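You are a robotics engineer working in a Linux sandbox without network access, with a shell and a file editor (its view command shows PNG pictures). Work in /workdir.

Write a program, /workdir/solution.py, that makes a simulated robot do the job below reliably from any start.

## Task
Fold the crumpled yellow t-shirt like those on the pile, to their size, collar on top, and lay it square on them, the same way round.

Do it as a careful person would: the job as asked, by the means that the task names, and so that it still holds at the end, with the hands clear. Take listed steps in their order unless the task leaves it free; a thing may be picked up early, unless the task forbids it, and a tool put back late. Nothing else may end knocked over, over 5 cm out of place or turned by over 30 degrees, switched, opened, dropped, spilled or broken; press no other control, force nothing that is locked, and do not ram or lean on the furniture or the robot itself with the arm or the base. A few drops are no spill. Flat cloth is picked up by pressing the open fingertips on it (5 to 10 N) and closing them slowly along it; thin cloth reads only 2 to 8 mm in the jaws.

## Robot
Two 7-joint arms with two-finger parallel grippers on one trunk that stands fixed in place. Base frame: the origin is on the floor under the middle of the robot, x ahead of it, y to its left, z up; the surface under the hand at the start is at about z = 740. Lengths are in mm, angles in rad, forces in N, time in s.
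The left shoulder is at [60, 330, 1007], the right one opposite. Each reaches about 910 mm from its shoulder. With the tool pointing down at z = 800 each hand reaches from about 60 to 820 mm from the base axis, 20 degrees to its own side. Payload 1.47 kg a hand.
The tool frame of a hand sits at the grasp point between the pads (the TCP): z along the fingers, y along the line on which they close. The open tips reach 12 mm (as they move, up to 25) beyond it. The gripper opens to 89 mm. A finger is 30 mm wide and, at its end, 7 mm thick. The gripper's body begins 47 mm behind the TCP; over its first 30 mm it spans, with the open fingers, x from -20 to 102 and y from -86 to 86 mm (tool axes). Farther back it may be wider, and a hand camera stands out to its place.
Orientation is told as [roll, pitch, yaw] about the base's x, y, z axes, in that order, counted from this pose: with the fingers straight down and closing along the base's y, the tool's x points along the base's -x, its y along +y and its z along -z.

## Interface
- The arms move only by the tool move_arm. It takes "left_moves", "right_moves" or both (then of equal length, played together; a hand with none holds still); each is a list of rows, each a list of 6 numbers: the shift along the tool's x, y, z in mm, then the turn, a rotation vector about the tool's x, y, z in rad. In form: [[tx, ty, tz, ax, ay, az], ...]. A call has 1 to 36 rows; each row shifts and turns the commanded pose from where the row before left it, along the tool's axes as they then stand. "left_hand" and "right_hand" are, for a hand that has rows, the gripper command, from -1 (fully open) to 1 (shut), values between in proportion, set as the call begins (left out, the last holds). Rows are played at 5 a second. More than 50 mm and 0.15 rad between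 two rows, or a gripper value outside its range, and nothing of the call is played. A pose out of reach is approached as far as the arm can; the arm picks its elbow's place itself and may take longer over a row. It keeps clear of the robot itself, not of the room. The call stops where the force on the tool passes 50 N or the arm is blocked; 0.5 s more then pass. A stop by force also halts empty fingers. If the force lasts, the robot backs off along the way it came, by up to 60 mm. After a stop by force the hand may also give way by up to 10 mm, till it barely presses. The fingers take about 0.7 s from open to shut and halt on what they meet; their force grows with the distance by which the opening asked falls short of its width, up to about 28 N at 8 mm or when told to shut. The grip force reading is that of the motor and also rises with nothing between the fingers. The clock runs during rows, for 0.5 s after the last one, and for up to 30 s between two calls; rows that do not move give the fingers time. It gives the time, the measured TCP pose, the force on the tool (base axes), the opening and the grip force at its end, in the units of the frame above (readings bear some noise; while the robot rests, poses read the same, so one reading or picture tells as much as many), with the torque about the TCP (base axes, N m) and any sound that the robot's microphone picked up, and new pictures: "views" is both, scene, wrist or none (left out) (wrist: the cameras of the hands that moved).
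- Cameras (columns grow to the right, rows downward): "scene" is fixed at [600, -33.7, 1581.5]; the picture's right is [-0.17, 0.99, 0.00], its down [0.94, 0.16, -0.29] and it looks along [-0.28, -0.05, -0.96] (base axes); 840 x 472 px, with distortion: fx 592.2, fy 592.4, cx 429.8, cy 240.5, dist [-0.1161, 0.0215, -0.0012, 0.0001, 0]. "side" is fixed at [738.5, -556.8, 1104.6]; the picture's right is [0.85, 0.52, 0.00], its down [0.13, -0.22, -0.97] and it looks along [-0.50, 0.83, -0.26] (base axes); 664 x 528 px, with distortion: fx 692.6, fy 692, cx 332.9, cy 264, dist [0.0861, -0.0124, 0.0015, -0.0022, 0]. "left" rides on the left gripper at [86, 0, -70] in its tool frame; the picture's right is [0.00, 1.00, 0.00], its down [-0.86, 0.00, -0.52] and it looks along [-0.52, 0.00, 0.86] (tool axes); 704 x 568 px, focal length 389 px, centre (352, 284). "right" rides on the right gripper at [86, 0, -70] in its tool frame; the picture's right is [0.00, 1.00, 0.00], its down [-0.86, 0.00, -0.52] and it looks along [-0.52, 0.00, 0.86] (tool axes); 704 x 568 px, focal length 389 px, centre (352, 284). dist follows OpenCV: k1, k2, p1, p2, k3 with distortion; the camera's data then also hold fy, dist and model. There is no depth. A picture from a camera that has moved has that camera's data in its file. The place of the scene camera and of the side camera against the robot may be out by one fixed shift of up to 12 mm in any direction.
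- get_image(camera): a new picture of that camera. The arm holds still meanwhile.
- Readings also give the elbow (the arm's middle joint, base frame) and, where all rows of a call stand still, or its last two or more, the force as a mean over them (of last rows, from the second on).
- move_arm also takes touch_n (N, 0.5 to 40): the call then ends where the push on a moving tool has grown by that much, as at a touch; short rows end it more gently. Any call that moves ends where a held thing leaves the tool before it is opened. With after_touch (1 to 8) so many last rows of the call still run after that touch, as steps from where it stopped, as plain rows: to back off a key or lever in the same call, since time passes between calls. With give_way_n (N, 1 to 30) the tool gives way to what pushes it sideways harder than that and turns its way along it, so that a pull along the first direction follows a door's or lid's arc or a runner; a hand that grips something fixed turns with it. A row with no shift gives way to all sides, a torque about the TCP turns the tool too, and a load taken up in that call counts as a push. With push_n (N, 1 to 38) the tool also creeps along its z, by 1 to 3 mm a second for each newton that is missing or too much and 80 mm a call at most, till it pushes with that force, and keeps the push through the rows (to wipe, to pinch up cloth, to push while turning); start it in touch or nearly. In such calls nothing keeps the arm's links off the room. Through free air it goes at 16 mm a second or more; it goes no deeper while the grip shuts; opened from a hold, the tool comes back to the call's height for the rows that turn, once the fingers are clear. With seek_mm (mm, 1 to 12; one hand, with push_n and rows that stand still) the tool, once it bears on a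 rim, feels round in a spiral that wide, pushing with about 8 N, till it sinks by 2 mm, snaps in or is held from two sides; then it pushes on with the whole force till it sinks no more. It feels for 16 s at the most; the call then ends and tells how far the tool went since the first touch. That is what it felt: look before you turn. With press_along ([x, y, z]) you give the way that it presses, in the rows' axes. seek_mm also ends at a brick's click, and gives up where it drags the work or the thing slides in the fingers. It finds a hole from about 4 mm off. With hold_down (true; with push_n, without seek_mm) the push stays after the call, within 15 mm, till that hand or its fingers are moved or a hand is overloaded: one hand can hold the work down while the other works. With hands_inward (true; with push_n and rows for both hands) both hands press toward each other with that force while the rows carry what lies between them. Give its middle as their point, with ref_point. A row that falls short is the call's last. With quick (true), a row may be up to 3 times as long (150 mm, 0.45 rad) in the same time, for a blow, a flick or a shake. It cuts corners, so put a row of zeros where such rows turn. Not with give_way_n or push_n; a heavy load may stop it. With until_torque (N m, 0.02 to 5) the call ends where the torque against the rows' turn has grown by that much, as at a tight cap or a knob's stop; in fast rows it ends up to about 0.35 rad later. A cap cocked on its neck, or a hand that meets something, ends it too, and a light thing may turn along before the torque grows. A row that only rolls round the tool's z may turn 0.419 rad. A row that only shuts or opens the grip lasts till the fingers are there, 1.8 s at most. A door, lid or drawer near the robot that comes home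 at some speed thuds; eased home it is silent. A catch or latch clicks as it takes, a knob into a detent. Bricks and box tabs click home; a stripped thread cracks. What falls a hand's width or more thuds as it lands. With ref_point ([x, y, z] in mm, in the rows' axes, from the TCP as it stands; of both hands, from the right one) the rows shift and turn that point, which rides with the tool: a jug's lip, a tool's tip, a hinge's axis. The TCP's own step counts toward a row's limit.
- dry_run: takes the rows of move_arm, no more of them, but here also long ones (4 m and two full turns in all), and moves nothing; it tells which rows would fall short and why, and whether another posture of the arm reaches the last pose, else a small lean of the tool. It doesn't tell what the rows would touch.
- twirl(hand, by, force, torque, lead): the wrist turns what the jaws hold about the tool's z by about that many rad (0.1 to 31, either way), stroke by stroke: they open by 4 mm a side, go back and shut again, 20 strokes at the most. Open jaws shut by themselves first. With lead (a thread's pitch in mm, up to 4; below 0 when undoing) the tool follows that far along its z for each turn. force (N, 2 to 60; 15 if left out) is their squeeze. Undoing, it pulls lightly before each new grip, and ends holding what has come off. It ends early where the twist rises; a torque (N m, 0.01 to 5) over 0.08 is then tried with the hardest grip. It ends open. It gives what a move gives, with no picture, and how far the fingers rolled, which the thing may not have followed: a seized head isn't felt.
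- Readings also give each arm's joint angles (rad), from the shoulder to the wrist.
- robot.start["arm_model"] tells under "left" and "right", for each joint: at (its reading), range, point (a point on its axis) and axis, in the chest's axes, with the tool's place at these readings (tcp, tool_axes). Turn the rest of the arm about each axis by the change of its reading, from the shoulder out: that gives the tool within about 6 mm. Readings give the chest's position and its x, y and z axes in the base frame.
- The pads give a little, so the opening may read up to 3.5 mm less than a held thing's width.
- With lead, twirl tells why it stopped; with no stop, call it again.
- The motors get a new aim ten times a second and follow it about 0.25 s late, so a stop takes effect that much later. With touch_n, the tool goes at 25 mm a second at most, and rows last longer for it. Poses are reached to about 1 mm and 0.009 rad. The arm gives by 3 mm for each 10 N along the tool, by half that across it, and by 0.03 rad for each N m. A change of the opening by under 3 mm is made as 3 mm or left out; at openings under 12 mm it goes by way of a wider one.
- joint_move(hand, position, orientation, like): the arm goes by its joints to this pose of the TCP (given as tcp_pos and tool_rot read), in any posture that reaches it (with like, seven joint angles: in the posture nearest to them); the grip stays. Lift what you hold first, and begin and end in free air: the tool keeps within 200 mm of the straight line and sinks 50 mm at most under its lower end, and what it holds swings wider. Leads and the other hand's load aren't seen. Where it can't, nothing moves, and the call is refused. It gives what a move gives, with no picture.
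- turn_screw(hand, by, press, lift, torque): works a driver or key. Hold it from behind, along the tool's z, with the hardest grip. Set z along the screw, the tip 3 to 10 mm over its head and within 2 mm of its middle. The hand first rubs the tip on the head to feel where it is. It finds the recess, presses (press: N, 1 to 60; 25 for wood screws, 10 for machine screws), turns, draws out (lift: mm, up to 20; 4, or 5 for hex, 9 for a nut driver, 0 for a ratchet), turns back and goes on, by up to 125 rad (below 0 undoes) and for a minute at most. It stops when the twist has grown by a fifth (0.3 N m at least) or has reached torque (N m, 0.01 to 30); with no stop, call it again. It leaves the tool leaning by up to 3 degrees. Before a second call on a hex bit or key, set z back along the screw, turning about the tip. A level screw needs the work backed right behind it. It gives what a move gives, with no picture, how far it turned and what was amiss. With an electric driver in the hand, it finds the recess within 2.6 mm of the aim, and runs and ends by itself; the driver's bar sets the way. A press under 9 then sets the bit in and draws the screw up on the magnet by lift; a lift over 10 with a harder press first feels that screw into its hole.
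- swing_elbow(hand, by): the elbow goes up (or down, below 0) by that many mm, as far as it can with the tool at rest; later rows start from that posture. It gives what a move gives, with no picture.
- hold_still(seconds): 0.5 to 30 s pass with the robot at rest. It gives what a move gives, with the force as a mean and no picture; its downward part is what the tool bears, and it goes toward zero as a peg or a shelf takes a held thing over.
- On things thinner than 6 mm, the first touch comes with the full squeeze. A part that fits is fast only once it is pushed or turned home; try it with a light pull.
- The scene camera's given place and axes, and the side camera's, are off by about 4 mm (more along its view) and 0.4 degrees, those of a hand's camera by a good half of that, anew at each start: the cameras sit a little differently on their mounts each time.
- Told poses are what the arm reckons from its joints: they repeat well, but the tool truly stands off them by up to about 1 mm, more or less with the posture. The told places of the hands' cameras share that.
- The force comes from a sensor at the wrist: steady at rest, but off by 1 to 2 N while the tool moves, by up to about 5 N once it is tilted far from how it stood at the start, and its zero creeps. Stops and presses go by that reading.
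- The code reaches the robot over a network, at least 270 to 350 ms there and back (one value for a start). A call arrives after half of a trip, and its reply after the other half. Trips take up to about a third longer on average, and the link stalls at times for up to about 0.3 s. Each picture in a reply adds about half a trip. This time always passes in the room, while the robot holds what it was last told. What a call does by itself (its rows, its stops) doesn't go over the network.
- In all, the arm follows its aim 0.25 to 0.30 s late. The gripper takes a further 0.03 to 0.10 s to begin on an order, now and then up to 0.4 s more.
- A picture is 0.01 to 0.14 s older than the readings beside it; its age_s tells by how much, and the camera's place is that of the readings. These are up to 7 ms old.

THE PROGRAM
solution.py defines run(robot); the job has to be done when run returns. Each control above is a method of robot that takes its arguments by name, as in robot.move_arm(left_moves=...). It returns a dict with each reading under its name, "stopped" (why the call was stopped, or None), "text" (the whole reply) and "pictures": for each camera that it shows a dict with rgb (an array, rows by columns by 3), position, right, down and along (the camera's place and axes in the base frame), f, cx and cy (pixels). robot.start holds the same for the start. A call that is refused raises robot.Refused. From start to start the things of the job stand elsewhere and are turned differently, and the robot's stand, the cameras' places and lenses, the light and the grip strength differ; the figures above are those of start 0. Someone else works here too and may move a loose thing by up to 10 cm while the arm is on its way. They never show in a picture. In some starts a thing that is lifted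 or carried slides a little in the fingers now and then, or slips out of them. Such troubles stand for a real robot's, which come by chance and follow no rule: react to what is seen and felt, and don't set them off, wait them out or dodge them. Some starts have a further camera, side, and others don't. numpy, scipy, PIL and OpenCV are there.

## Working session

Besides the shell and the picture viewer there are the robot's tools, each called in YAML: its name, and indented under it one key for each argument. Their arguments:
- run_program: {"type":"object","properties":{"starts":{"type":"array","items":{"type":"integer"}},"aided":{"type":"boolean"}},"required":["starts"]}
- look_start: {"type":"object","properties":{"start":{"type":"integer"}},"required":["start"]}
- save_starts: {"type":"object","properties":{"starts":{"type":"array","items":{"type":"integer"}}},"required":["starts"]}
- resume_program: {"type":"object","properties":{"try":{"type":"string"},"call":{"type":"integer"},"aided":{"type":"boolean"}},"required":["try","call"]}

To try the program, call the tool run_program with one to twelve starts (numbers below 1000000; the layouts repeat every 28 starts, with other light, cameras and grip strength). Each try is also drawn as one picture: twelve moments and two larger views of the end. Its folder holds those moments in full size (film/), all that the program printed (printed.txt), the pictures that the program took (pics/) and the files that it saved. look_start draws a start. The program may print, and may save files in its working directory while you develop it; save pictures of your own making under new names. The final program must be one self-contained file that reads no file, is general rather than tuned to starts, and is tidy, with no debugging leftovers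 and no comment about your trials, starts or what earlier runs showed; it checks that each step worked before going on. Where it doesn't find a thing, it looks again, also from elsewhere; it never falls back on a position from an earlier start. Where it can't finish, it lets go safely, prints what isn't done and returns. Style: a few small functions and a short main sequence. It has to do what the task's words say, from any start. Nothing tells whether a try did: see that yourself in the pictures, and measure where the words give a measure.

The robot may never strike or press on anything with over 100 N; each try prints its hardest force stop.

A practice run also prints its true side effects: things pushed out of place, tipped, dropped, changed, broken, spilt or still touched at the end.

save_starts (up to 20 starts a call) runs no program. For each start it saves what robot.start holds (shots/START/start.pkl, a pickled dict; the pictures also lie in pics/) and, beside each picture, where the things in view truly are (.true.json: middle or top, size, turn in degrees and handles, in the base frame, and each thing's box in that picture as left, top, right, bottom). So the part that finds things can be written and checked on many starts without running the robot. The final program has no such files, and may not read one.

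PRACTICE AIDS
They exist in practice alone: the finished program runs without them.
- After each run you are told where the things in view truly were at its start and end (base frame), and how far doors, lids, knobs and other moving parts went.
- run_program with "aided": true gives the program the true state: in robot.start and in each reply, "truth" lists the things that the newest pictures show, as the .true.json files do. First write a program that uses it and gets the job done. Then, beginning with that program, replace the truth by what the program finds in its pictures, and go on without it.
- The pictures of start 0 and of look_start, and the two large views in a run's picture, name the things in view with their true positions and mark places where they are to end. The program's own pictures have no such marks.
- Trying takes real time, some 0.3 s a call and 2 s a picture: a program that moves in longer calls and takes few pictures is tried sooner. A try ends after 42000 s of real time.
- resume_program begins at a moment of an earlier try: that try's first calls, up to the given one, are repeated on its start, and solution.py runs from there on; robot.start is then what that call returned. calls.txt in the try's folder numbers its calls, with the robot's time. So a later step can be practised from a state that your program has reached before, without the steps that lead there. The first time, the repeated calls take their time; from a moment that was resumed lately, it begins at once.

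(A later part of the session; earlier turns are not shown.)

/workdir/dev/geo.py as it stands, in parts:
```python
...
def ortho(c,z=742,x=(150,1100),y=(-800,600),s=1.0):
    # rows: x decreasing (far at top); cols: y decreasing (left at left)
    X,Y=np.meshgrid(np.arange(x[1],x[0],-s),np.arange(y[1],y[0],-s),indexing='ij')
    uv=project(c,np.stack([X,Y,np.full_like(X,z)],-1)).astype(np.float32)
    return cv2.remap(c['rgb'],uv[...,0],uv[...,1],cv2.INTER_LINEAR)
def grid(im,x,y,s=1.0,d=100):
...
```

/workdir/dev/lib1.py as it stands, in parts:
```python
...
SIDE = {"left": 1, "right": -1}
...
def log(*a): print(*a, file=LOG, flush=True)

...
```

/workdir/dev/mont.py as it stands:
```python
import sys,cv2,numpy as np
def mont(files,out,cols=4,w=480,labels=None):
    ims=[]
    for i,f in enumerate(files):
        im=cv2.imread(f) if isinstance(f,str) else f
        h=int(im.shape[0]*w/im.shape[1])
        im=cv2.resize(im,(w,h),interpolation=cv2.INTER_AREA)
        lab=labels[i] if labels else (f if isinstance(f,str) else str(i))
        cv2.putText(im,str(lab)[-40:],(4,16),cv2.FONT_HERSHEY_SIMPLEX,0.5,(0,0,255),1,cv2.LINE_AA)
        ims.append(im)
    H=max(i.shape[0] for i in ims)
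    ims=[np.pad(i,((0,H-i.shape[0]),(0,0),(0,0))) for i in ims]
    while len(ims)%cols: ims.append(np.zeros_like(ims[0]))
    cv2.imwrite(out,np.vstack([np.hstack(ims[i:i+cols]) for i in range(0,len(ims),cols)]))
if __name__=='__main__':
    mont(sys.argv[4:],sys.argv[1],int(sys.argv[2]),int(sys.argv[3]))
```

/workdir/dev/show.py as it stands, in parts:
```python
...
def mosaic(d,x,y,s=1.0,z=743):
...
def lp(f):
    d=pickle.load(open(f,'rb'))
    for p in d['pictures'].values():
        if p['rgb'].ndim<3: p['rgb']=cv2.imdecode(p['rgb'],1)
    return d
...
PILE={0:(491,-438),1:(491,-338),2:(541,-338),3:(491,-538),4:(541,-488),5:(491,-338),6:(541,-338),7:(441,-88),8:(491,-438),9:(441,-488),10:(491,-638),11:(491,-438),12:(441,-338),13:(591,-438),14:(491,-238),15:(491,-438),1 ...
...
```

View /tmp/v/a.png

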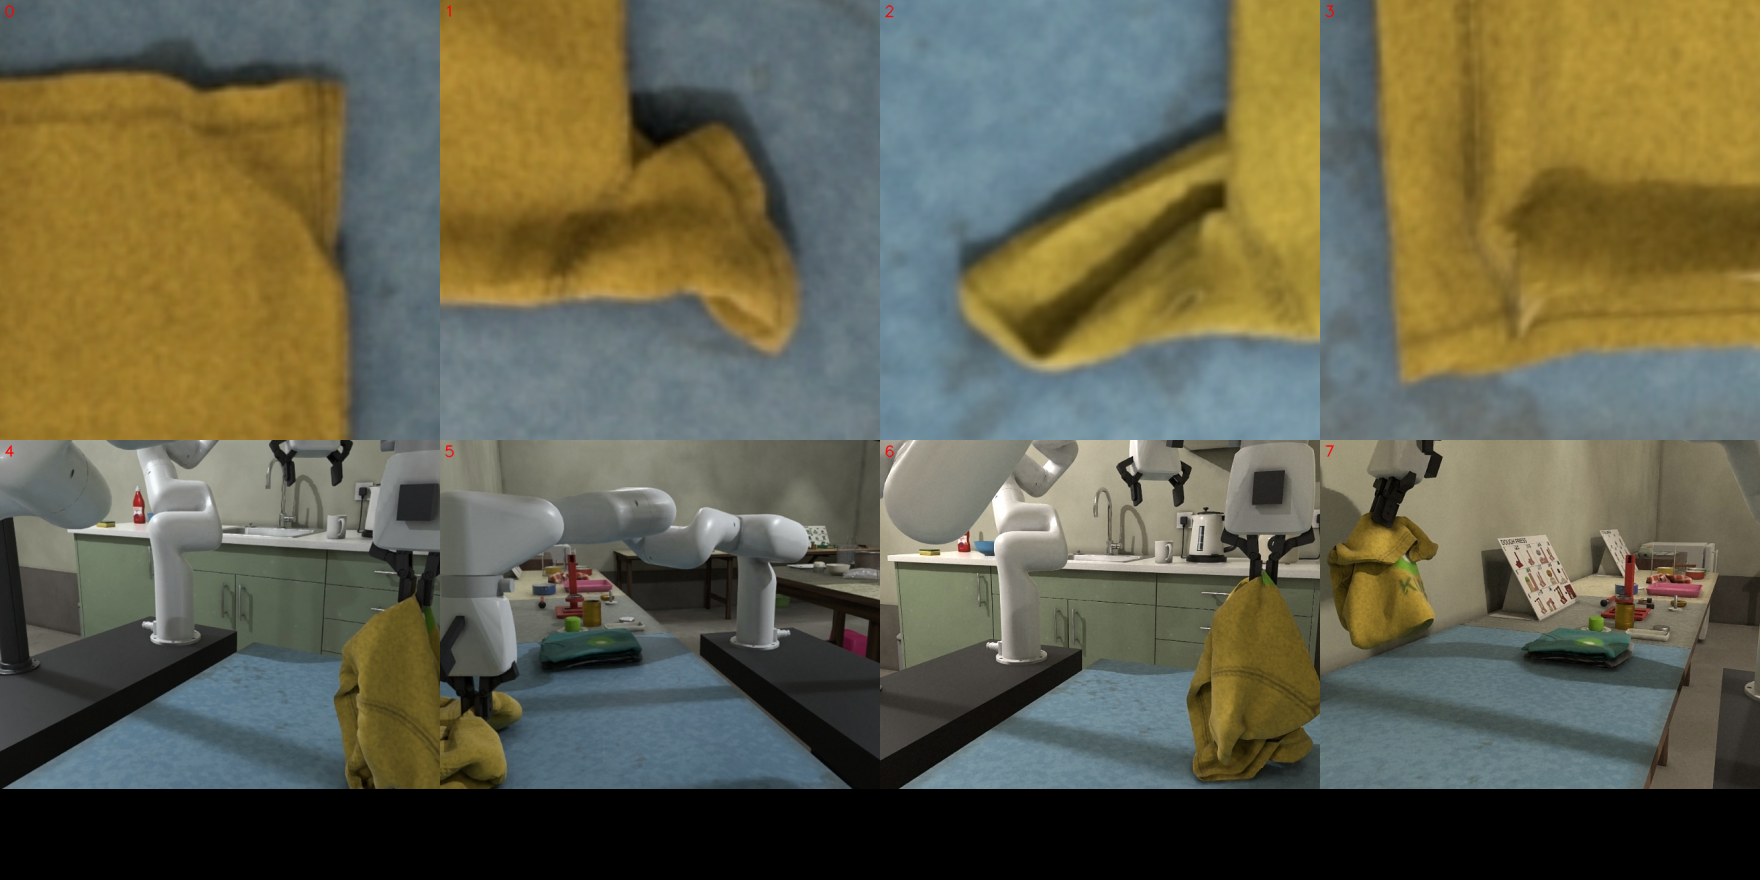

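```bash
cd /workdir; fs=""; for s in 0 1 2 3 4 5 8 9 11; do fs="$fs runs/006_start$s/v02_tail.pkl runs/006_start$s/v04_diag.pkl"; done; python dev/show.py /tmp/v/a.png 4 470 $fs
```

```text
(no output)
```

View /tmp/v/a.png

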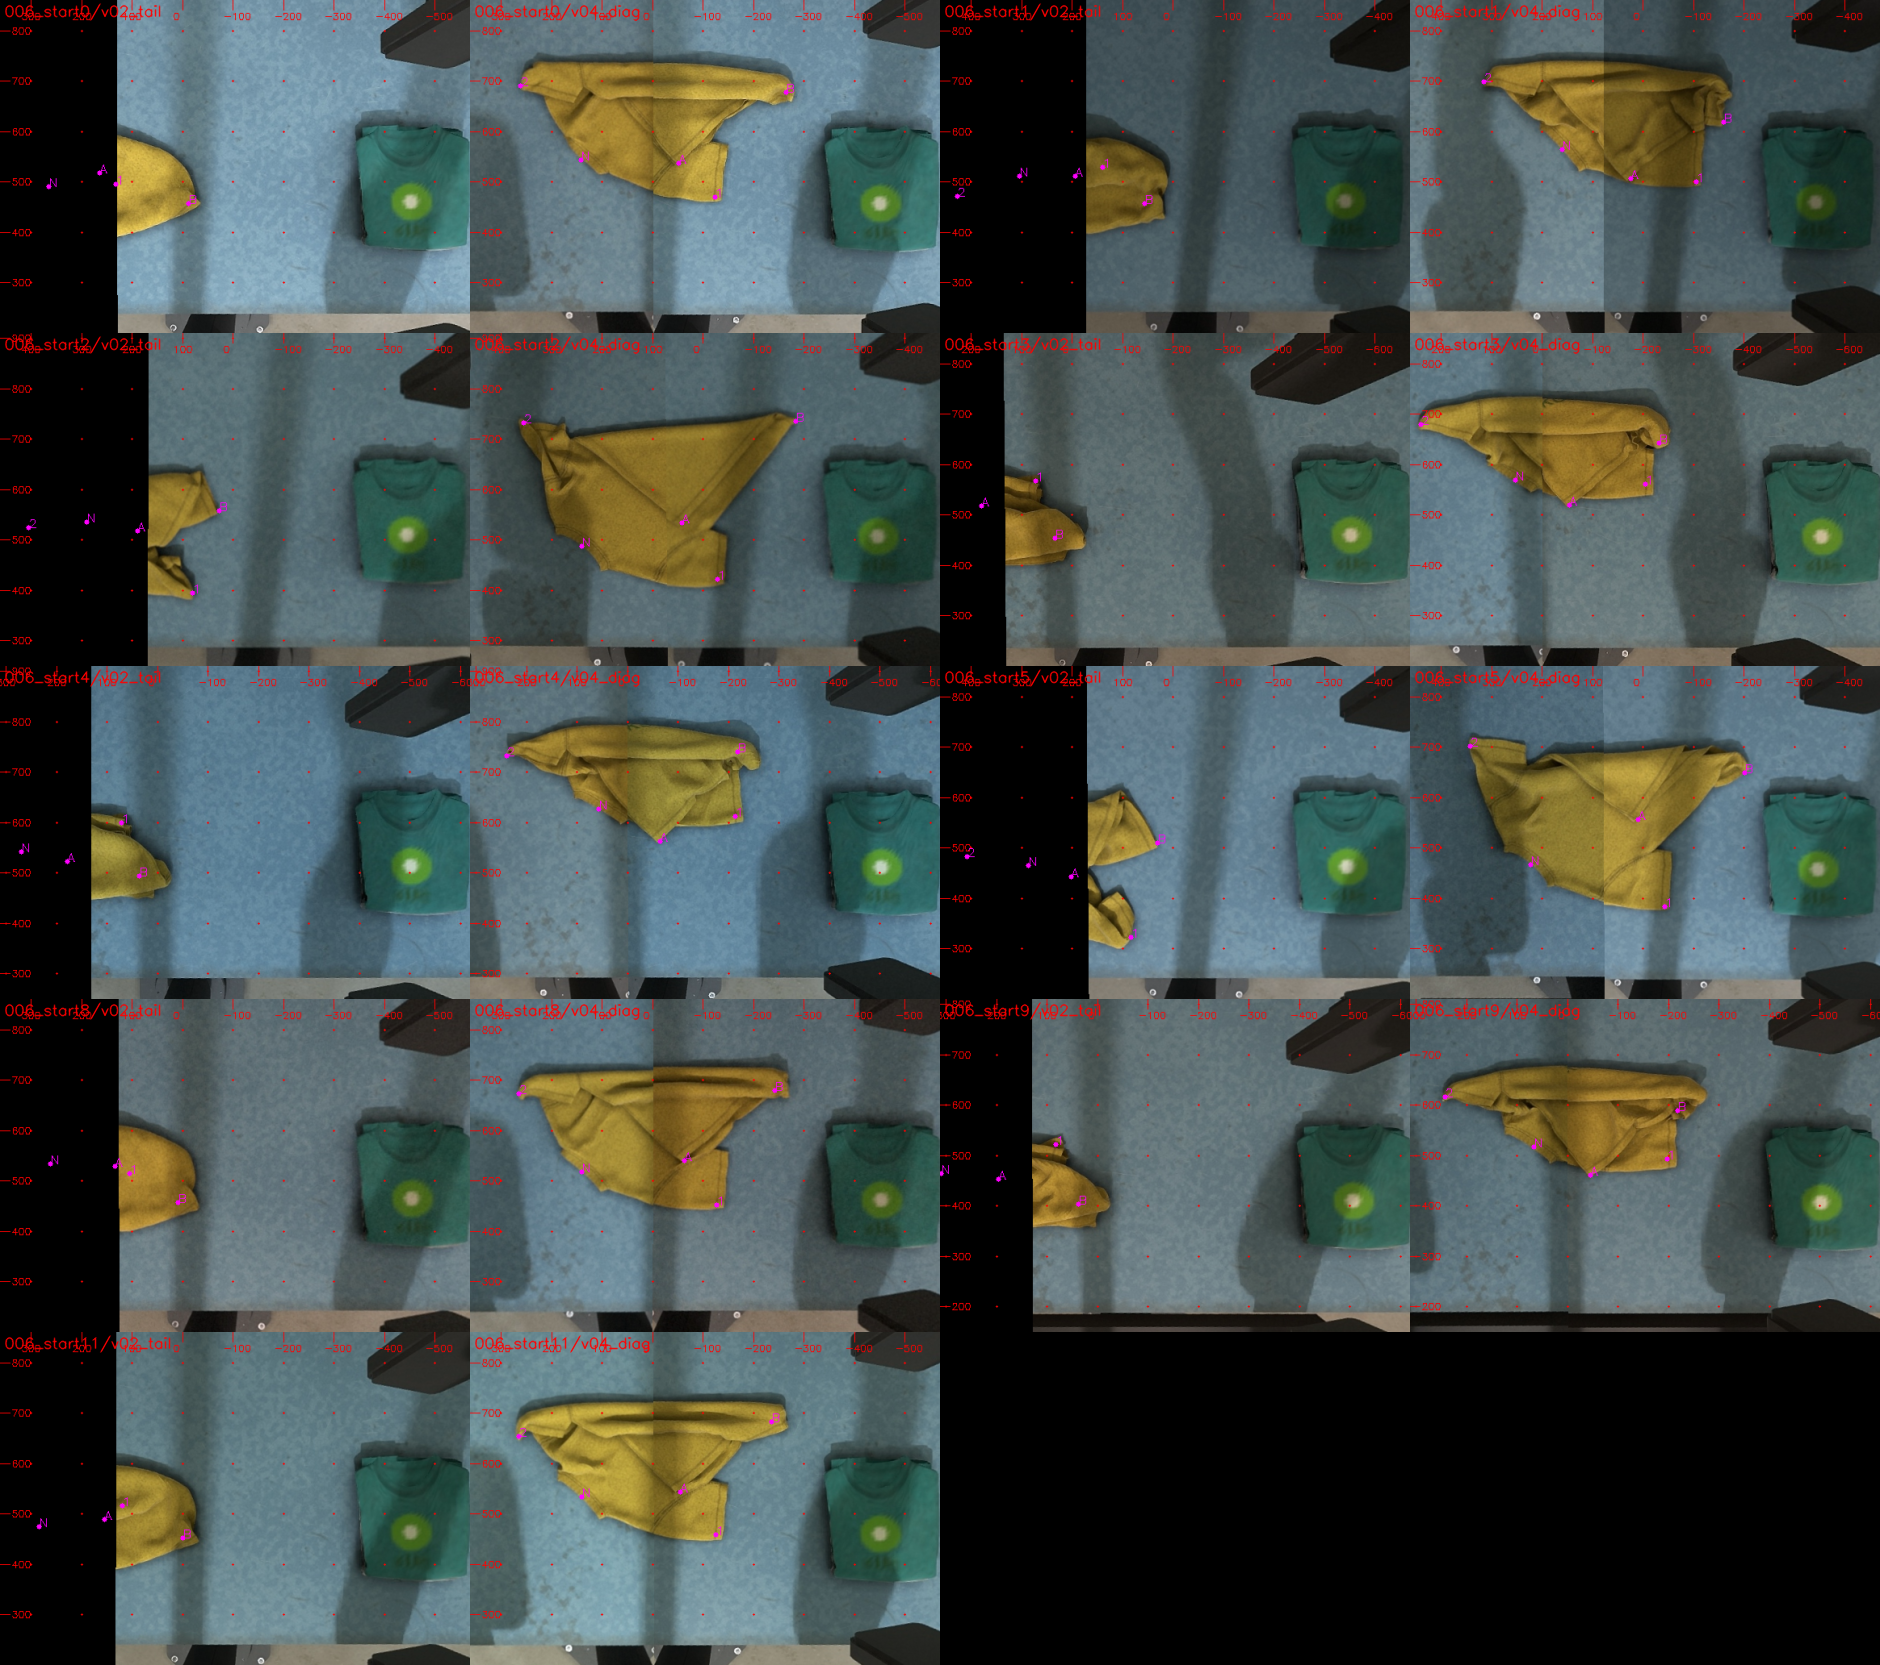

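```bash
cd /workdir; for s in 0 1 2 3 4 5 8 9 11; do echo == $s; grep -A1 -E "\] (lift|drag|look tail|stretch|back)" runs/006_start$s/log.txt | grep -v '^--' | head -12 | cut -c1-190; done
```

```text
== 0
[6] lift t=17.2 real=232 | l [480, -200, 1350] [-0.9, 1.0, 0.0] F[-0.1, 0.2, -0.9] o3.9
      truth [[492, -240, 1007], [447, -247, 842], [489, -146, 897], [470, -187, 1338]] neck [486, -215, 1135] top 1376.0 open 0.12
[7] drag t=22.1 real=367 | l [480, 376, 952] [-0.9, 0.36, 0.0] F[0.1, -0.2, -0.1] o3.9
      truth [[518, 164, 761], [457, -12, 742], [495, 133, 741], [469, 391, 952]] neck [490, 265, 757] top 967.0 open 0.34
[8] look tail t=24.5 real=436 | r [480, -181, 1212] [1.57, 0.33, -0.0] F[0.3, -0.2, 0.2] o88.9
      truth [[518, 164, 761], [457, -12, 742], [495, 133, 741], [469, 391, 952]] neck [490, 266, 758] top 967.0 open 0.34
[12] lift t=36.1 real=730 | l [300, 190, 1146] [0.0, 0.2, 0.0] F[0.1, -0.3, -0.6] o3.6 | r [300, -190, 1146] [0.0, 0.2, 0.0] F[-0.1, 0.2, 0.0] o3.9
      truth [[325, -74, 888], [302, -190, 1141], [347, -128, 808], [283, 192, 1149]] neck [315, 127, 917] top 1165.0 open 0.23
[13] stretch t=40.6 real=806 | l [300, 268, 1142] [-0.01, 0.2, -0.0] F[-0.2, -2.5, -0.2] o3.9 | r [300, -265, 1143] [0.0, 0.19, -0.0] F[0.0, 2.4, -0.2] o3.9
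      ! stopped in row 17 (left hand): the force on the tool changed by as much as was asked; the commanded pose now lies on the row's line, as far along as the tool got
[14] back t=42.3 real=834 | l [239, 264, 1146] [0.0, 0.2, 0.0] F[-0.2, -2.2, -0.4] o3.9 | r [239, -264, 1146] [0.0, 0.2, 0.0] F[0.4, 2.6, -0.3] o3.9
      truth [[232, -56, 961], [241, -264, 1144], [297, -121, 858], [223, 264, 1152]] neck [279, 146, 942] top 1168.0 open 0.18
== 1
[6] lift t=18.9 real=255 | l [481, -162, 1350] [-0.9, 1.0, 0.0] F[0.6, -1.0, -0.1] o3.6
      truth [[493, -216, 992], [457, -185, 830], [536, -123, 875], [478, -155, 1332]] neck [493, -200, 1116] top 1368.0 open 0.12
[7] drag t=23.9 real=380 | l [481, 414, 952] [-0.9, 0.36, 0.0] F[0.2, -0.6, 0.3] o3.6
      truth [[511, 194, 754], [457, 57, 742], [529, 139, 741], [471, 427, 944]] neck [511, 304, 758] top 966.0 open 0.31
[8] look tail t=27.0 real=476 | r [481, -142, 1212] [1.57, 0.33, -0.0] F[0.2, -1.1, 0.6] o88.8
      truth [[511, 194, 754], [457, 57, 742], [529, 139, 741], [471, 427, 944]] neck [511, 304, 758] top 966.0 open 0.31
[12] lift t=39.3 real=770 | l [300, 265, 1146] [0.0, 0.2, 0.0] F[0.1, -0.1, -0.2] o3.6 | r [300, -108, 1146] [0.0, 0.2, 0.0] F[0.9, -0.1, -0.6] o3.9
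      truth [[294, 0, 877], [284, -115, 1073], [319, -120, 867], [284, 265, 1140]] neck [309, 153, 918] top 1161.0 open 0.17
[13] stretch t=42.5 real=821 | l [300, 312, 1143] [-0.0, 0.19, 0.0] F[0.1, -2.0, -0.2] o3.6 | r [300, -155, 1143] [0.0, 0.2, 0.0] F[0.1, 2.0, -0.4] o3.9
      ! stopped in row 11 (right hand): the force on the tool changed by as much as was asked; the commanded pose now lies on the row's line, as far along as the tool got
[14] back t=44.2 real=860 | l [240, 310, 1146] [0.0, 0.2, 0.0] F[0.0, -1.9, -0.4] o3.6 | r [240, -153, 1146] [0.0, 0.2, 0.0] F[-0.2, 1.3, -0.2] o3.9
      truth [[265, 24, 923], [225, -154, 1075], [288, -104, 881], [224, 309, 1142]] neck [291, 159, 952] top 1166.0 open 0.15
== 2
[6] lift t=25.9 real=412 | l [520, -162, 1350] [-0.9, 1.0, 0.0] F[0.3, -0.2, -0.6] o4.0
      truth [[549, -143, 961], [527, -219, 793], [431, -161, 838], [519, -164, 1363]] neck [546, -145, 1082] top 1368.0 open 0.1
[7] drag t=30.8 real=536 | l [520, 414, 952] [-0.9, 0.36, 0.0] F[0.1, 0.0, -0.6] o4.0
      truth [[518, 190, 767], [559, 27, 742], [395, 81, 741], [525, 406, 965]] neck [536, 290, 759] top 969.0 open 0.34
[8] look tail t=33.8 real=614 | r [520, -143, 1212] [1.57, 0.33, -0.0] F[-0.2, 0.5, 0.0] o88.8
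      truth [[518, 190, 767], [559, 27, 742], [395, 81, 741], [525, 405, 965]] neck [536, 290, 759] top 969.0 open 0.34
[12] lift t=49.8 real=934 | l [300, 255, 1146] [0.0, 0.2, 0.0] F[0.0, -0.1, -0.1] o4.0 | r [300, -99, 1146] [0.0, 0.2, 0.0] F[0.2, 0.4, -0.3] o4.0
      truth [[285, -6, 954], [278, -99, 1141], [242, -46, 770], [314, 253, 1154]] neck [315, 106, 955] top 1159.0 open 0.25
[13] stretch t=55.3 real=1051 | l [300, 354, 1141] [0.0, 0.2, -0.0] F[0.7, -2.3, -0.3] o3.6 | r [301, -197, 1142] [0.0, 0.19, -0.0] F[0.1, 2.7, -0.2] o4.0
      ! stopped in row 23 (left hand): the force on the tool changed by as much as was asked; the commanded pose now lies on the row's line, as far along as the tool got
[14] back t=56.7 real=1086 | l [287, 351, 1146] [0.0, 0.2, 0.0] F[0.1, -1.6, -0.2] o3.6 | r [287, -195, 1146] [0.0, 0.2, 0.0] F[0.2, 2.0, -0.3] o4.0
      truth [[250, 35, 965], [265, -195, 1143], [268, -24, 820], [301, 350, 1159]] neck [219, 223, 939] top 1164.0 open 0.18
== 3
[6] lift t=18.2 real=264 | l [478, -200, 1350] [-0.9, 1.0, 0.0] F[-0.9, 0.6, -0.4] o3.5
      truth [[510, -230, 997], [440, -200, 835], [553, -159, 878], [470, -193, 1337]] neck [480, -188, 1111] top 1369.0 open 0.12
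[7] drag t=23.0 real=387 | l [478, 376, 952] [-0.9, 0.36, 0.0] F[-0.6, -0.4, -0.4] o3.5
      truth [[518, 179, 742], [454, 34, 741], [567, 72, 741], [469, 387, 949]] neck [503, 299, 741] top 967.0 open 0.28
[8] look tail t=25.3 real=444 | r [478, -181, 1212] [1.57, 0.33, -0.0] F[0.2, 0.0, 0.1] o88.8
      truth [[518, 179, 742], [454, 34, 741], [567, 72, 741], [469, 387, 949]] neck [503, 299, 741] top 967.0 open 0.27
[12] lift t=35.6 real=731 | l [300, 187, 1146] [0.0, 0.2, 0.0] F[-0.3, 0.3, -0.5] o3.5 | r [300, -187, 1146] [0.0, 0.2, 0.0] F[-0.1, 0.8, -0.1] o5.6
      truth [[310, -84, 896], [302, -184, 1085], [344, -223, 908], [286, 188, 1144]] neck [318, 51, 931] top 1167.0 open 0.18
[13] stretch t=38.6 real=788 | l [300, 230, 1143] [-0.01, 0.2, 0.0] F[-0.1, -2.2, -0.2] o3.5 | r [300, -231, 1142] [0.0, 0.2, 0.0] F[-0.2, 2.8, -0.4] o5.6
      ! stopped in row 11 (right hand): the force on the tool changed by as much as was asked; the commanded pose now lies on the row's line, as far along as the tool got
[14] back t=40.2 real=816 | l [236, 229, 1146] [0.0, 0.2, 0.0] F[-0.2, -1.8, -0.4] o3.5 | r [236, -229, 1146] [0.0, 0.2, 0.0] F[0.1, 2.3, -0.2] o5.6
      truth [[271, -57, 932], [249, -219, 1087], [315, -203, 920], [223, 229, 1147]] neck [300, 57, 971] top 1169.0 open 0.17
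== 4
[6] lift t=21.3 real=365 | l [520, -200, 1350] [-0.9, 1.0, 0.0] F[0.2, 0.5, -0.8] o3.9
      truth [[520, -239, 992], [482, -191, 830], [600, -156, 874], [514, -189, 1331]] neck [527, -203, 1106] top 1364.0 open 0.12
[7] drag t=26.3 real=491 | l [520, 376, 952] [-0.9, 0.36, 0.0] F[-0.2, -0.2, 0.2] o3.9
      truth [[523, 179, 746], [494, 36, 741], [600, 71, 741], [507, 392, 945]] neck [542, 269, 747] top 964.0 open 0.3
[8] look tail t=28.6 real=551 | r [520, -181, 1212] [1.57, 0.33, -0.0] F[-0.5, -1.0, 0.8] o88.9
      truth [[523, 179, 746], [494, 36, 741], [600, 71, 741], [507, 392, 945]] neck [542, 269, 747] top 964.0 open 0.3
[12] lift t=39.5 real=806 | l [300, 186, 1146] [0.0, 0.2, 0.0] F[0.2, 0.2, -0.2] o3.9 | r [300, -186, 1146] [0.0, 0.2, 0.0] F[0.5, -0.5, -0.6] o6.2
      truth [[304, -84, 885], [332, -184, 1119], [334, -233, 921], [281, 187, 1142]] neck [327, 44, 929] top 1165.0 open 0.18
[13] stretch t=42.7 real=867 | l [300, 234, 1143] [-0.0, 0.19, 0.0] F[-0.4, -2.1, -0.7] o4.3 | r [302, -234, 1143] [0.0, 0.19, -0.0] F[0.3, 1.7, -0.5] o6.2
      ! stopped in row 12 (right hand): the force on the tool changed by as much as was asked; the commanded pose now lies on the row's line, as far along as the tool got
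[14] back t=44.2 real=903 | l [290, 232, 1146] [0.0, 0.2, 0.0] F[0.1, -2.0, -0.4] o4.3 | r [290, -232, 1146] [0.0, 0.2, 0.0] F[0.3, 1.5, -0.2] o6.2
      truth [[306, -60, 921], [319, -223, 1123], [345, -212, 927], [270, 232, 1144]] neck [328, 52, 964] top 1167.0 open 0.14
== 5
[6] lift t=21.7 real=279 | l [480, -162, 1350] [-0.9, 1.0, 0.0] F[-0.4, -0.1, -0.1] o3.2
      truth [[465, -112, 954], [518, -159, 789], [411, -186, 838], [479, -158, 1363]] neck [456, -132, 1087] top 1364.0 open 0.12
[7] drag t=26.6 real=400 | l [480, 414, 952] [-0.9, 0.36, 0.0] F[-0.1, -0.3, 0.2] o3.2
      truth [[443, 202, 759], [509, 31, 742], [322, 84, 743], [482, 409, 964]] neck [465, 287, 756] top 965.0 open 0.39
[8] look tail t=28.8 real=467 | r [480, -143, 1212] [1.57, 0.33, -0.0] F[0.0, -0.3, -0.2] o88.8
      truth [[443, 202, 759], [510, 31, 742], [322, 83, 743], [482, 408, 964]] neck [465, 287, 756] top 966.0 open 0.39
[12] lift t=43.8 real=795 | l [300, 254, 1146] [0.0, 0.2, 0.0] F[-0.2, 0.0, 0.0] o3.2 | r [300, -98, 1146] [0.0, 0.2, 0.0] F[0.0, 0.0, -1.3] o2.8
      truth [[281, -30, 979], [278, -101, 1144], [256, -67, 783], [309, 254, 1157]] neck [295, 90, 966] top 1160.0 open 0.24
[13] stretch t=49.1 real=887 | l [300, 355, 1143] [0.0, 0.2, -0.0] F[-0.2, -2.7, -0.2] o3.6 | r [300, -199, 1142] [-0.0, 0.2, 0.0] F[-0.2, 2.8, -0.8] o3.2
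      ! stopped in row 22 (left hand): the force on the tool changed by as much as was asked; the commanded pose now lies on the row's line, as far along as the tool got
[14] back t=50.8 real=923 | l [239, 353, 1146] [0.0, 0.2, 0.0] F[0.0, -2.8, 0.4] o3.6 | r [239, -197, 1146] [0.0, 0.2, 0.0] F[0.0, 2.3, -1.1] o3.2
      truth [[187, 11, 1034], [217, -197, 1147], [230, -36, 839], [249, 352, 1160]] neck [195, 225, 945] top 1163.0 open 0.2
== 8
[6] lift t=22.1 real=368 | l [482, -204, 1345] [-0.91, 1.0, 0.0] F[-0.7, 0.4, -0.1] o4.1
      truth [[513, -252, 997], [439, -223, 832], [501, -140, 875], [472, -191, 1331]] neck [501, -227, 1110] top 1365.0 open 0.12
[7] drag t=27.1 real=491 | l [484, 376, 952] [-0.9, 0.36, 0.0] F[-0.3, 0.5, -0.1] o4.1
      truth [[529, 134, 757], [457, 9, 742], [515, 106, 741], [471, 395, 951]] neck [534, 261, 760] top 967.0 open 0.34
[8] look tail t=30.1 real=569 | r [484, -181, 1212] [1.57, 0.33, -0.0] F[0.4, 0.1, -0.8] o88.8
      truth [[529, 134, 757], [457, 9, 742], [515, 106, 741], [471, 394, 952]] neck [534, 262, 760] top 967.0 open 0.34
[12] lift t=41.6 real=794 | l [300, 190, 1146] [0.0, 0.2, 0.0] F[-0.1, -0.3, -0.2] o4.1 | r [300, -190, 1146] [0.0, 0.2, 0.0] F[0.8, 0.4, -0.8] o4.3
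      truth [[315, -86, 906], [321, -190, 1131], [320, -127, 791], [278, 191, 1148]] neck [284, 123, 903] top 1159.0 open 0.22
[13] stretch t=45.7 real=860 | l [300, 261, 1146] [-0.01, 0.2, -0.0] F[-0.5, -3.0, -0.4] o3.6 | r [301, -262, 1143] [0.0, 0.19, 0.0] F[0.6, 2.6, -0.7] o4.3
      ! stopped in row 16 (left hand): the force on the tool changed by as much as was asked; the commanded pose now lies on the row's line, as far along as the tool got
[14] back t=47.4 real=894 | l [243, 260, 1146] [0.0, 0.2, 0.0] F[-0.1, -2.3, -0.1] o3.6 | r [243, -260, 1146] [0.0, 0.2, 0.0] F[0.5, 2.3, -0.7] o4.3
      truth [[249, -59, 963], [261, -253, 1135], [282, -121, 836], [220, 259, 1148]] neck [265, 141, 921] top 1161.0 open 0.15
== 9
[6] lift t=21.0 real=359 | l [432, -202, 1344] [-0.9, 0.99, -0.01] F[-3.9, 1.3, -3.2] o4.0
      truth [[452, -237, 995], [391, -184, 834], [511, -159, 877], [428, -196, 1332]] neck [442, -188, 1108] top 1368.0 open 0.12
[7] drag t=25.9 real=484 | l [429, 376, 952] [-0.9, 0.36, 0.0] F[-1.1, 0.0, -1.3] o4.0
      truth [[454, 196, 742], [404, 38, 742], [522, 82, 741], [421, 387, 947]] neck [465, 310, 741] top 967.0 open 0.28
[8] look tail t=28.2 real=549 | r [429, -181, 1212] [1.57, 0.33, -0.0] F[0.3, -0.9, 0.5] o88.8
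      truth [[454, 196, 742], [404, 38, 742], [522, 82, 741], [421, 387, 946]] neck [465, 309, 741] top 967.0 open 0.28
[12] lift t=43.8 real=909 | l [300, 185, 1146] [0.0, 0.2, 0.0] F[-0.5, 0.1, -0.8] o4.0 | r [300, -185, 1146] [0.0, 0.2, 0.0] F[-0.4, 0.1, 0.0] o4.8
      truth [[305, -73, 881], [313, -176, 1090], [343, -212, 901], [285, 185, 1142]] neck [321, 63, 921] top 1171.0 open 0.18
[13] stretch t=47.5 real=997 | l [300, 244, 1145] [0.0, 0.2, -0.0] F[-0.2, -2.3, -0.5] o4.4 | r [301, -243, 1144] [0.0, 0.19, -0.0] F[-0.2, 2.5, -0.2] o4.8
      ! stopped in row 14 (left hand): the force on the tool changed by as much as was asked; the commanded pose now lies on the row's line, as far along as the tool got
[14] back t=49.4 real=1043 | l [190, 242, 1146] [0.0, 0.2, 0.0] F[0.0, -1.7, -0.4] o4.0 | r [190, -242, 1146] [0.0, 0.2, 0.0] F[0.0, 2.0, 0.0] o4.8
      truth [[223, -49, 932], [199, -217, 1096], [268, -196, 917], [175, 242, 1143]] neck [247, 65, 965] top 1173.0 open 0.17
== 11
[6] lift t=17.8 real=258 | l [485, -203, 1344] [-0.89, 0.99, -0.0] F[0.2, -0.1, -0.8] o3.6
      truth [[506, -244, 996], [450, -230, 835], [514, -141, 882], [477, -193, 1332]] neck [493, -219, 1117] top 1367.0 open 0.12
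[7] drag t=22.6 real=378 | l [481, 376, 952] [-0.9, 0.36, 0.0] F[0.1, -0.2, -0.3] o3.6
      truth [[489, 155, 749], [452, -1, 742], [516, 120, 741], [470, 390, 950]] neck [474, 285, 744] top 969.0 open 0.33
[8] look tail t=25.1 real=438 | r [481, -181, 1212] [1.57, 0.33, -0.0] F[0.2, -0.4, 0.0] o88.8
      truth [[489, 155, 749], [452, -1, 742], [516, 120, 741], [470, 391, 950]] neck [474, 285, 744] top 970.0 open 0.33
[12] lift t=39.6 real=808 | l [300, 189, 1146] [0.0, 0.2, 0.0] F[0.1, 0.0, -0.2] o3.6 | r [300, -189, 1146] [0.0, 0.2, 0.0] F[0.4, 0.0, -0.3] o6.4
      truth [[318, -75, 887], [314, -191, 1138], [344, -129, 800], [282, 190, 1147]] neck [317, 125, 904] top 1162.0 open 0.18
[13] stretch t=43.8 real=884 | l [301, 264, 1145] [-0.01, 0.2, -0.0] F[-0.3, -2.9, -0.6] o3.6 | r [302, -263, 1143] [0.0, 0.19, 0.0] F[0.6, 2.9, -0.3] o6.4
      ! stopped in row 17 (left hand): the force on the tool changed by as much as was asked; the commanded pose now lies on the row's line, as far along as the tool got
[14] back t=45.5 real=919 | l [240, 261, 1146] [0.0, 0.2, 0.0] F[-0.1, -2.5, -0.7] o3.6 | r [240, -261, 1146] [0.0, 0.2, 0.0] F[0.5, 2.4, -0.4] o6.4
      truth [[246, -56, 960], [251, -260, 1139], [291, -121, 842], [221, 261, 1146]] neck [281, 138, 929] top 1162.0 open 0.16
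```

```bash
cd /workdir; cat shots/0/pics/*scene.true.json | head -c 2500; echo; python - <<'E'
import sys; sys.path.insert(0,'/workdir/dev')
from show import *
ims=[]
for s in (0,2,5):
    d=lp(f'runs/006_start{s}/v01_start.pkl'); px,py=PILE[s]
    ims.append(grid(ortho(d['pictures']['right'],775,(px-160,px+160),(py-160,py+160),0.55),(px-160,px+160),(py-160,py+160),0.55)[:,:,::-1].copy())
mont(ims,'/tmp/v/a.png',3,580)
E
```

```text
{"time_s": 0.0, "things": [{"name": "yellow t-shirt", "centre": [562.0, -3.0, 766.0], "corners": [[671.0, 47.0, 743.0], [528.0, 142.0, 748.0], [443.0, -54.0, 745.0], [587.0, -135.0, 770.0]], "top_z": 820.0, "own_corners": [[510.0, -34.0, 746.0], [530.0, 16.0, 742.0], [576.0, -35.0, 741.0], [540.0, 141.0, 747.0]], "lies_open": 0.2, "neck": [596.0, 40.0, 742.0], "box": [361, 303, 572, 481]}]}
```

View /tmp/v/a.png

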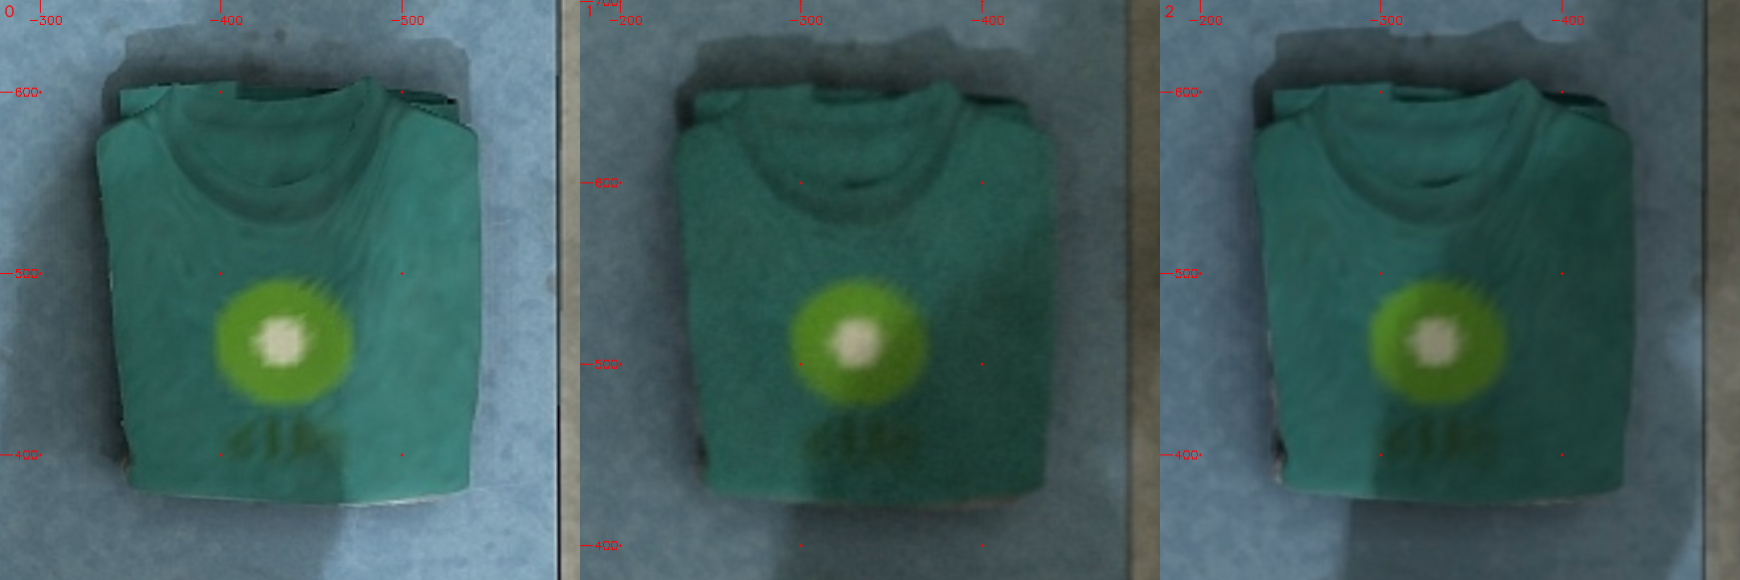

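```bash
cd /workdir; cat > /tmp/z.py <<'E'
import sys; sys.path.insert(0,'/workdir/dev')
from show import *
def g(f,x,y,s=0.7):
    d=lp(f); im=mosaic(d,x,y,s,744)
    im=np.clip(im*(215/np.percentile(im[...,0],97)),0,255).astype(np.uint8)
    for X in range(int(np.ceil(x[0]/50)*50),x[1],50):
        for Y in range(int(np.ceil(y[0]/50)*50),y[1],50):
            cv2.circle(im,(int((y[1]-Y)/s),int((x[1]-X)/s)),2,(255,0,0),-1)
        cv2.putText(im,str(X),(0,int((x[1]-X)/s)),0,0.45,(255,0,0),1)
    for Y in range(int(np.ceil(y[0]/50)*50),y[1],50): cv2.putText(im,str(Y),(int((y[1]-Y)/s)-12,36),0,0.45,(255,0,0),1)
    t=d['truth']['yellow']; print(f,t['own_corners'],t['neck'])
    for i,p in enumerate(t['own_corners']+[t['neck']]):
        c=(int((y[1]-p[1])/s),int((x[1]-p[0])/s)); cv2.circle(im,c,3,(255,0,255),-1)
    return im[:,:,::-1].copy()
ims=[g('runs/006_start2/v04_diag.pkl',(400,820),(-230,400)),g('runs/006_start5/v04_diag.pkl',(330,750),(-230,400)),
g('runs/005_start0/v06_hem.pkl',(250,780),(-280,350)),g('runs/006_start0/v08_hem.pkl',(290,820),(-300,330))]
mont(ims,'/tmp/v/a.png',2,900)
E
python /tmp/z.py
```

```text
runs/006_start2/v04_diag.pkl [[534.0, 42.0, 746.0], [736.0, -184.0, 742.0], [423.0, -29.0, 741.0], [732.0, 355.0, 756.0]] [488.0, 240.0, 742.0]
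runs/006_start5/v04_diag.pkl [[557.0, 10.0, 755.0], [649.0, -201.0, 747.0], [384.0, -42.0, 741.0], [702.0, 343.0, 753.0]] [466.0, 223.0, 742.0]
runs/005_start0/v06_hem.pkl [[284.0, 150.0, 745.0], [282.0, -113.0, 742.0], [599.0, -123.0, 741.0], [633.0, 205.0, 741.0]] [725.0, 47.0, 742.0]
runs/006_start0/v08_hem.pkl [[706.0, 151.0, 769.0], [725.0, -144.0, 759.0], [434.0, -186.0, 743.0], [456.0, 183.0, 763.0]] [339.0, 29.0, 743.0]
```

View /tmp/v/a.png

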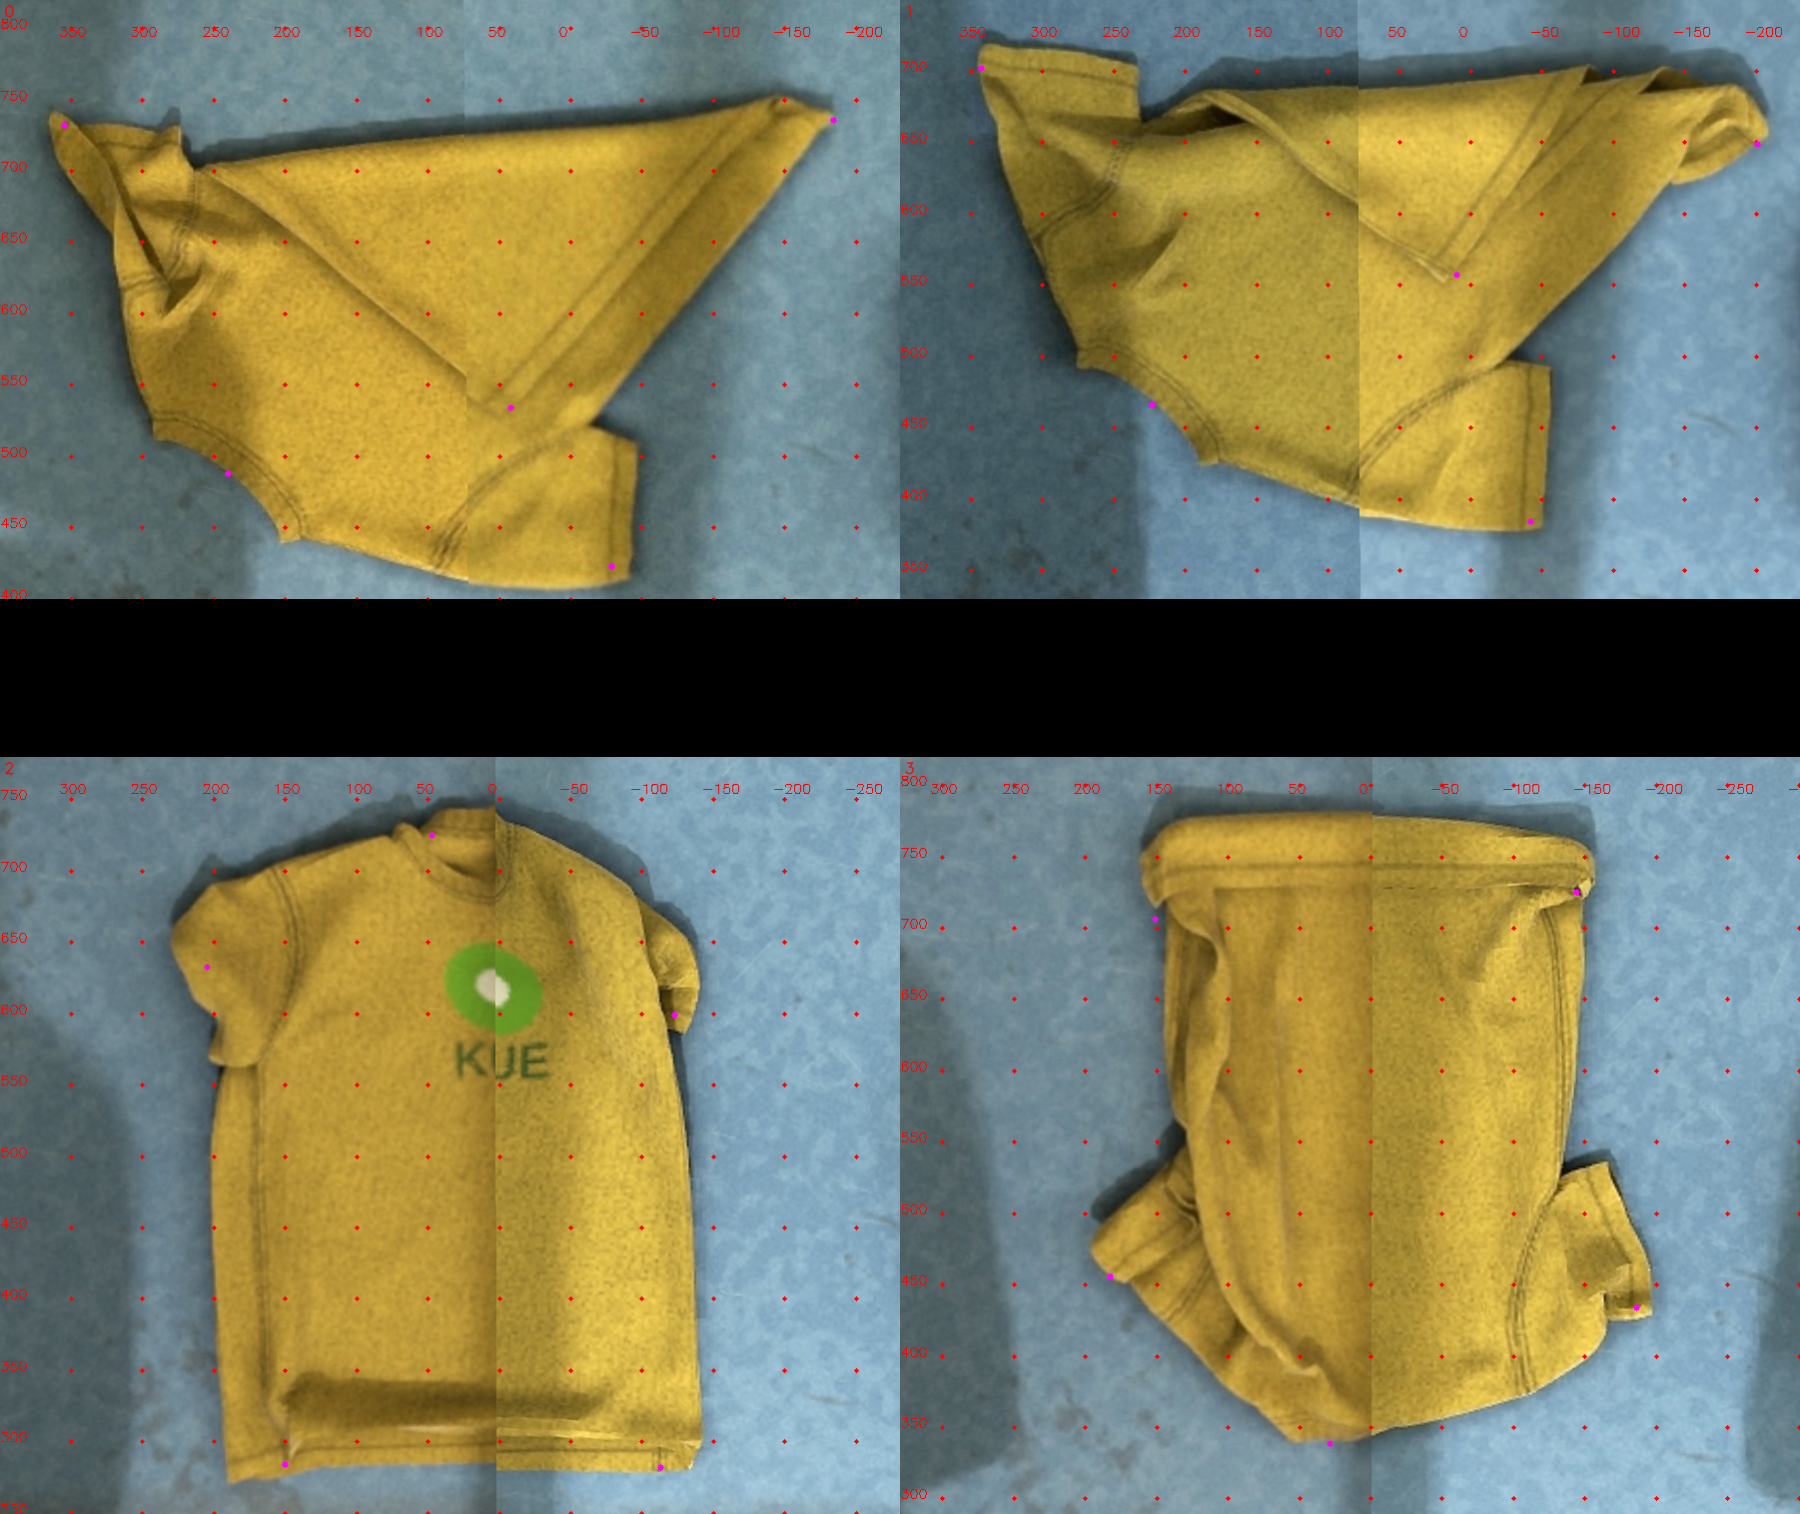

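```bash
cd /workdir
cat > /tmp/z.py <<'E'
import sys; sys.path.insert(0,'/workdir/dev')
from show import *
ims=[]
for s in (0,1,2,3,5,8,9,11):
    d=lp(f'runs/006_start{s}/v01_start.pkl'); t=d['truth']['yellow']; c=t['own_corners'][3]
    L=[l for l in open(f'runs/006_start{s}/log.txt') if '] shut' in l][0]; print(s,c,L.strip())
    m=re.search(r'l \[(-?\d+), (-?\d+), (-?\d+)\] \[(-?[\d.]+)',L); p=np.array([int(m[1]),int(m[2])]); h=float(m[4])
    x=(c[0]-75,c[0]+75); y=(c[1]-100,c[1]+50); sc=0.35
    im=ortho(d['pictures']['left'],750,x,y,sc); im=np.clip(im*(225/np.percentile(im[...,0],97)),0,255).astype(np.uint8)
    f=lambda p:(int((y[1]-p[1])/sc),int((x[1]-p[0])/sc))
    cv2.circle(im,f(c),4,(255,0,255),-1)
    e=np.array([np.cos(h),np.sin(h)]); n=np.array([-e[1],e[0]])
    for k in(-1,1): cv2.line(im,f(p+k*20*n-15*e),f(p+k*20*n+15*e),(255,0,0),2)
    ims.append(im[:,:,::-1].copy())
mont(ims,'/tmp/v/a.png',4,430,[0,1,2,3,5,8,9,11])
E
python /tmp/z.py
```

```text
0 [540.0, 141.0, 747.0] [5] shut t=12.4 real=97 | l [536, 122, 742] [-1.43, 0.0, 0.0] F[-0.2, -0.1, 5.8] o3.9
1 [450.0, 211.0, 747.0] [5] shut t=13.4 real=110 | l [443, 193, 742] [-1.38, 0.0, 0.0] F[-0.4, -0.5, 6.8] o3.6
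2 [648.0, 287.0, 747.0] [5] shut t=20.4 real=253 | l [639, 268, 744] [1.39, -0.0, 0.0] F[-0.5, 0.3, 6.0] o4.4
3 [565.0, 35.0, 747.0] [5] shut t=13.4 real=133 | l [552, 28, 742] [-1.91, 0.0, 0.0] F[0.4, 0.6, 5.4] o3.5
5 [501.0, 312.0, 747.0] [5] shut t=15.0 real=97 | l [498, 297, 743] [1.37, 0.0, -0.0] F[-1.6, 0.0, 7.0] o3.6
8 [492.0, 120.0, 747.0] [5] shut t=17.5 real=239 | l [483, 102, 743] [-1.81, 0.01, 0.0] F[0.4, -0.4, 5.2] o4.1
9 [420.0, 90.0, 747.0] [5] shut t=16.4 real=229 | l [408, 73, 742] [-1.42, 0.01, 0.01] F[0.4, -0.1, 5.0] o4.4
11 [606.0, 130.0, 747.0] [5] shut t=13.1 real=124 | l [595, 116, 743] [-1.82, 0.0, 0.01] F[0.1, 0.0, 5.6] o3.6
```

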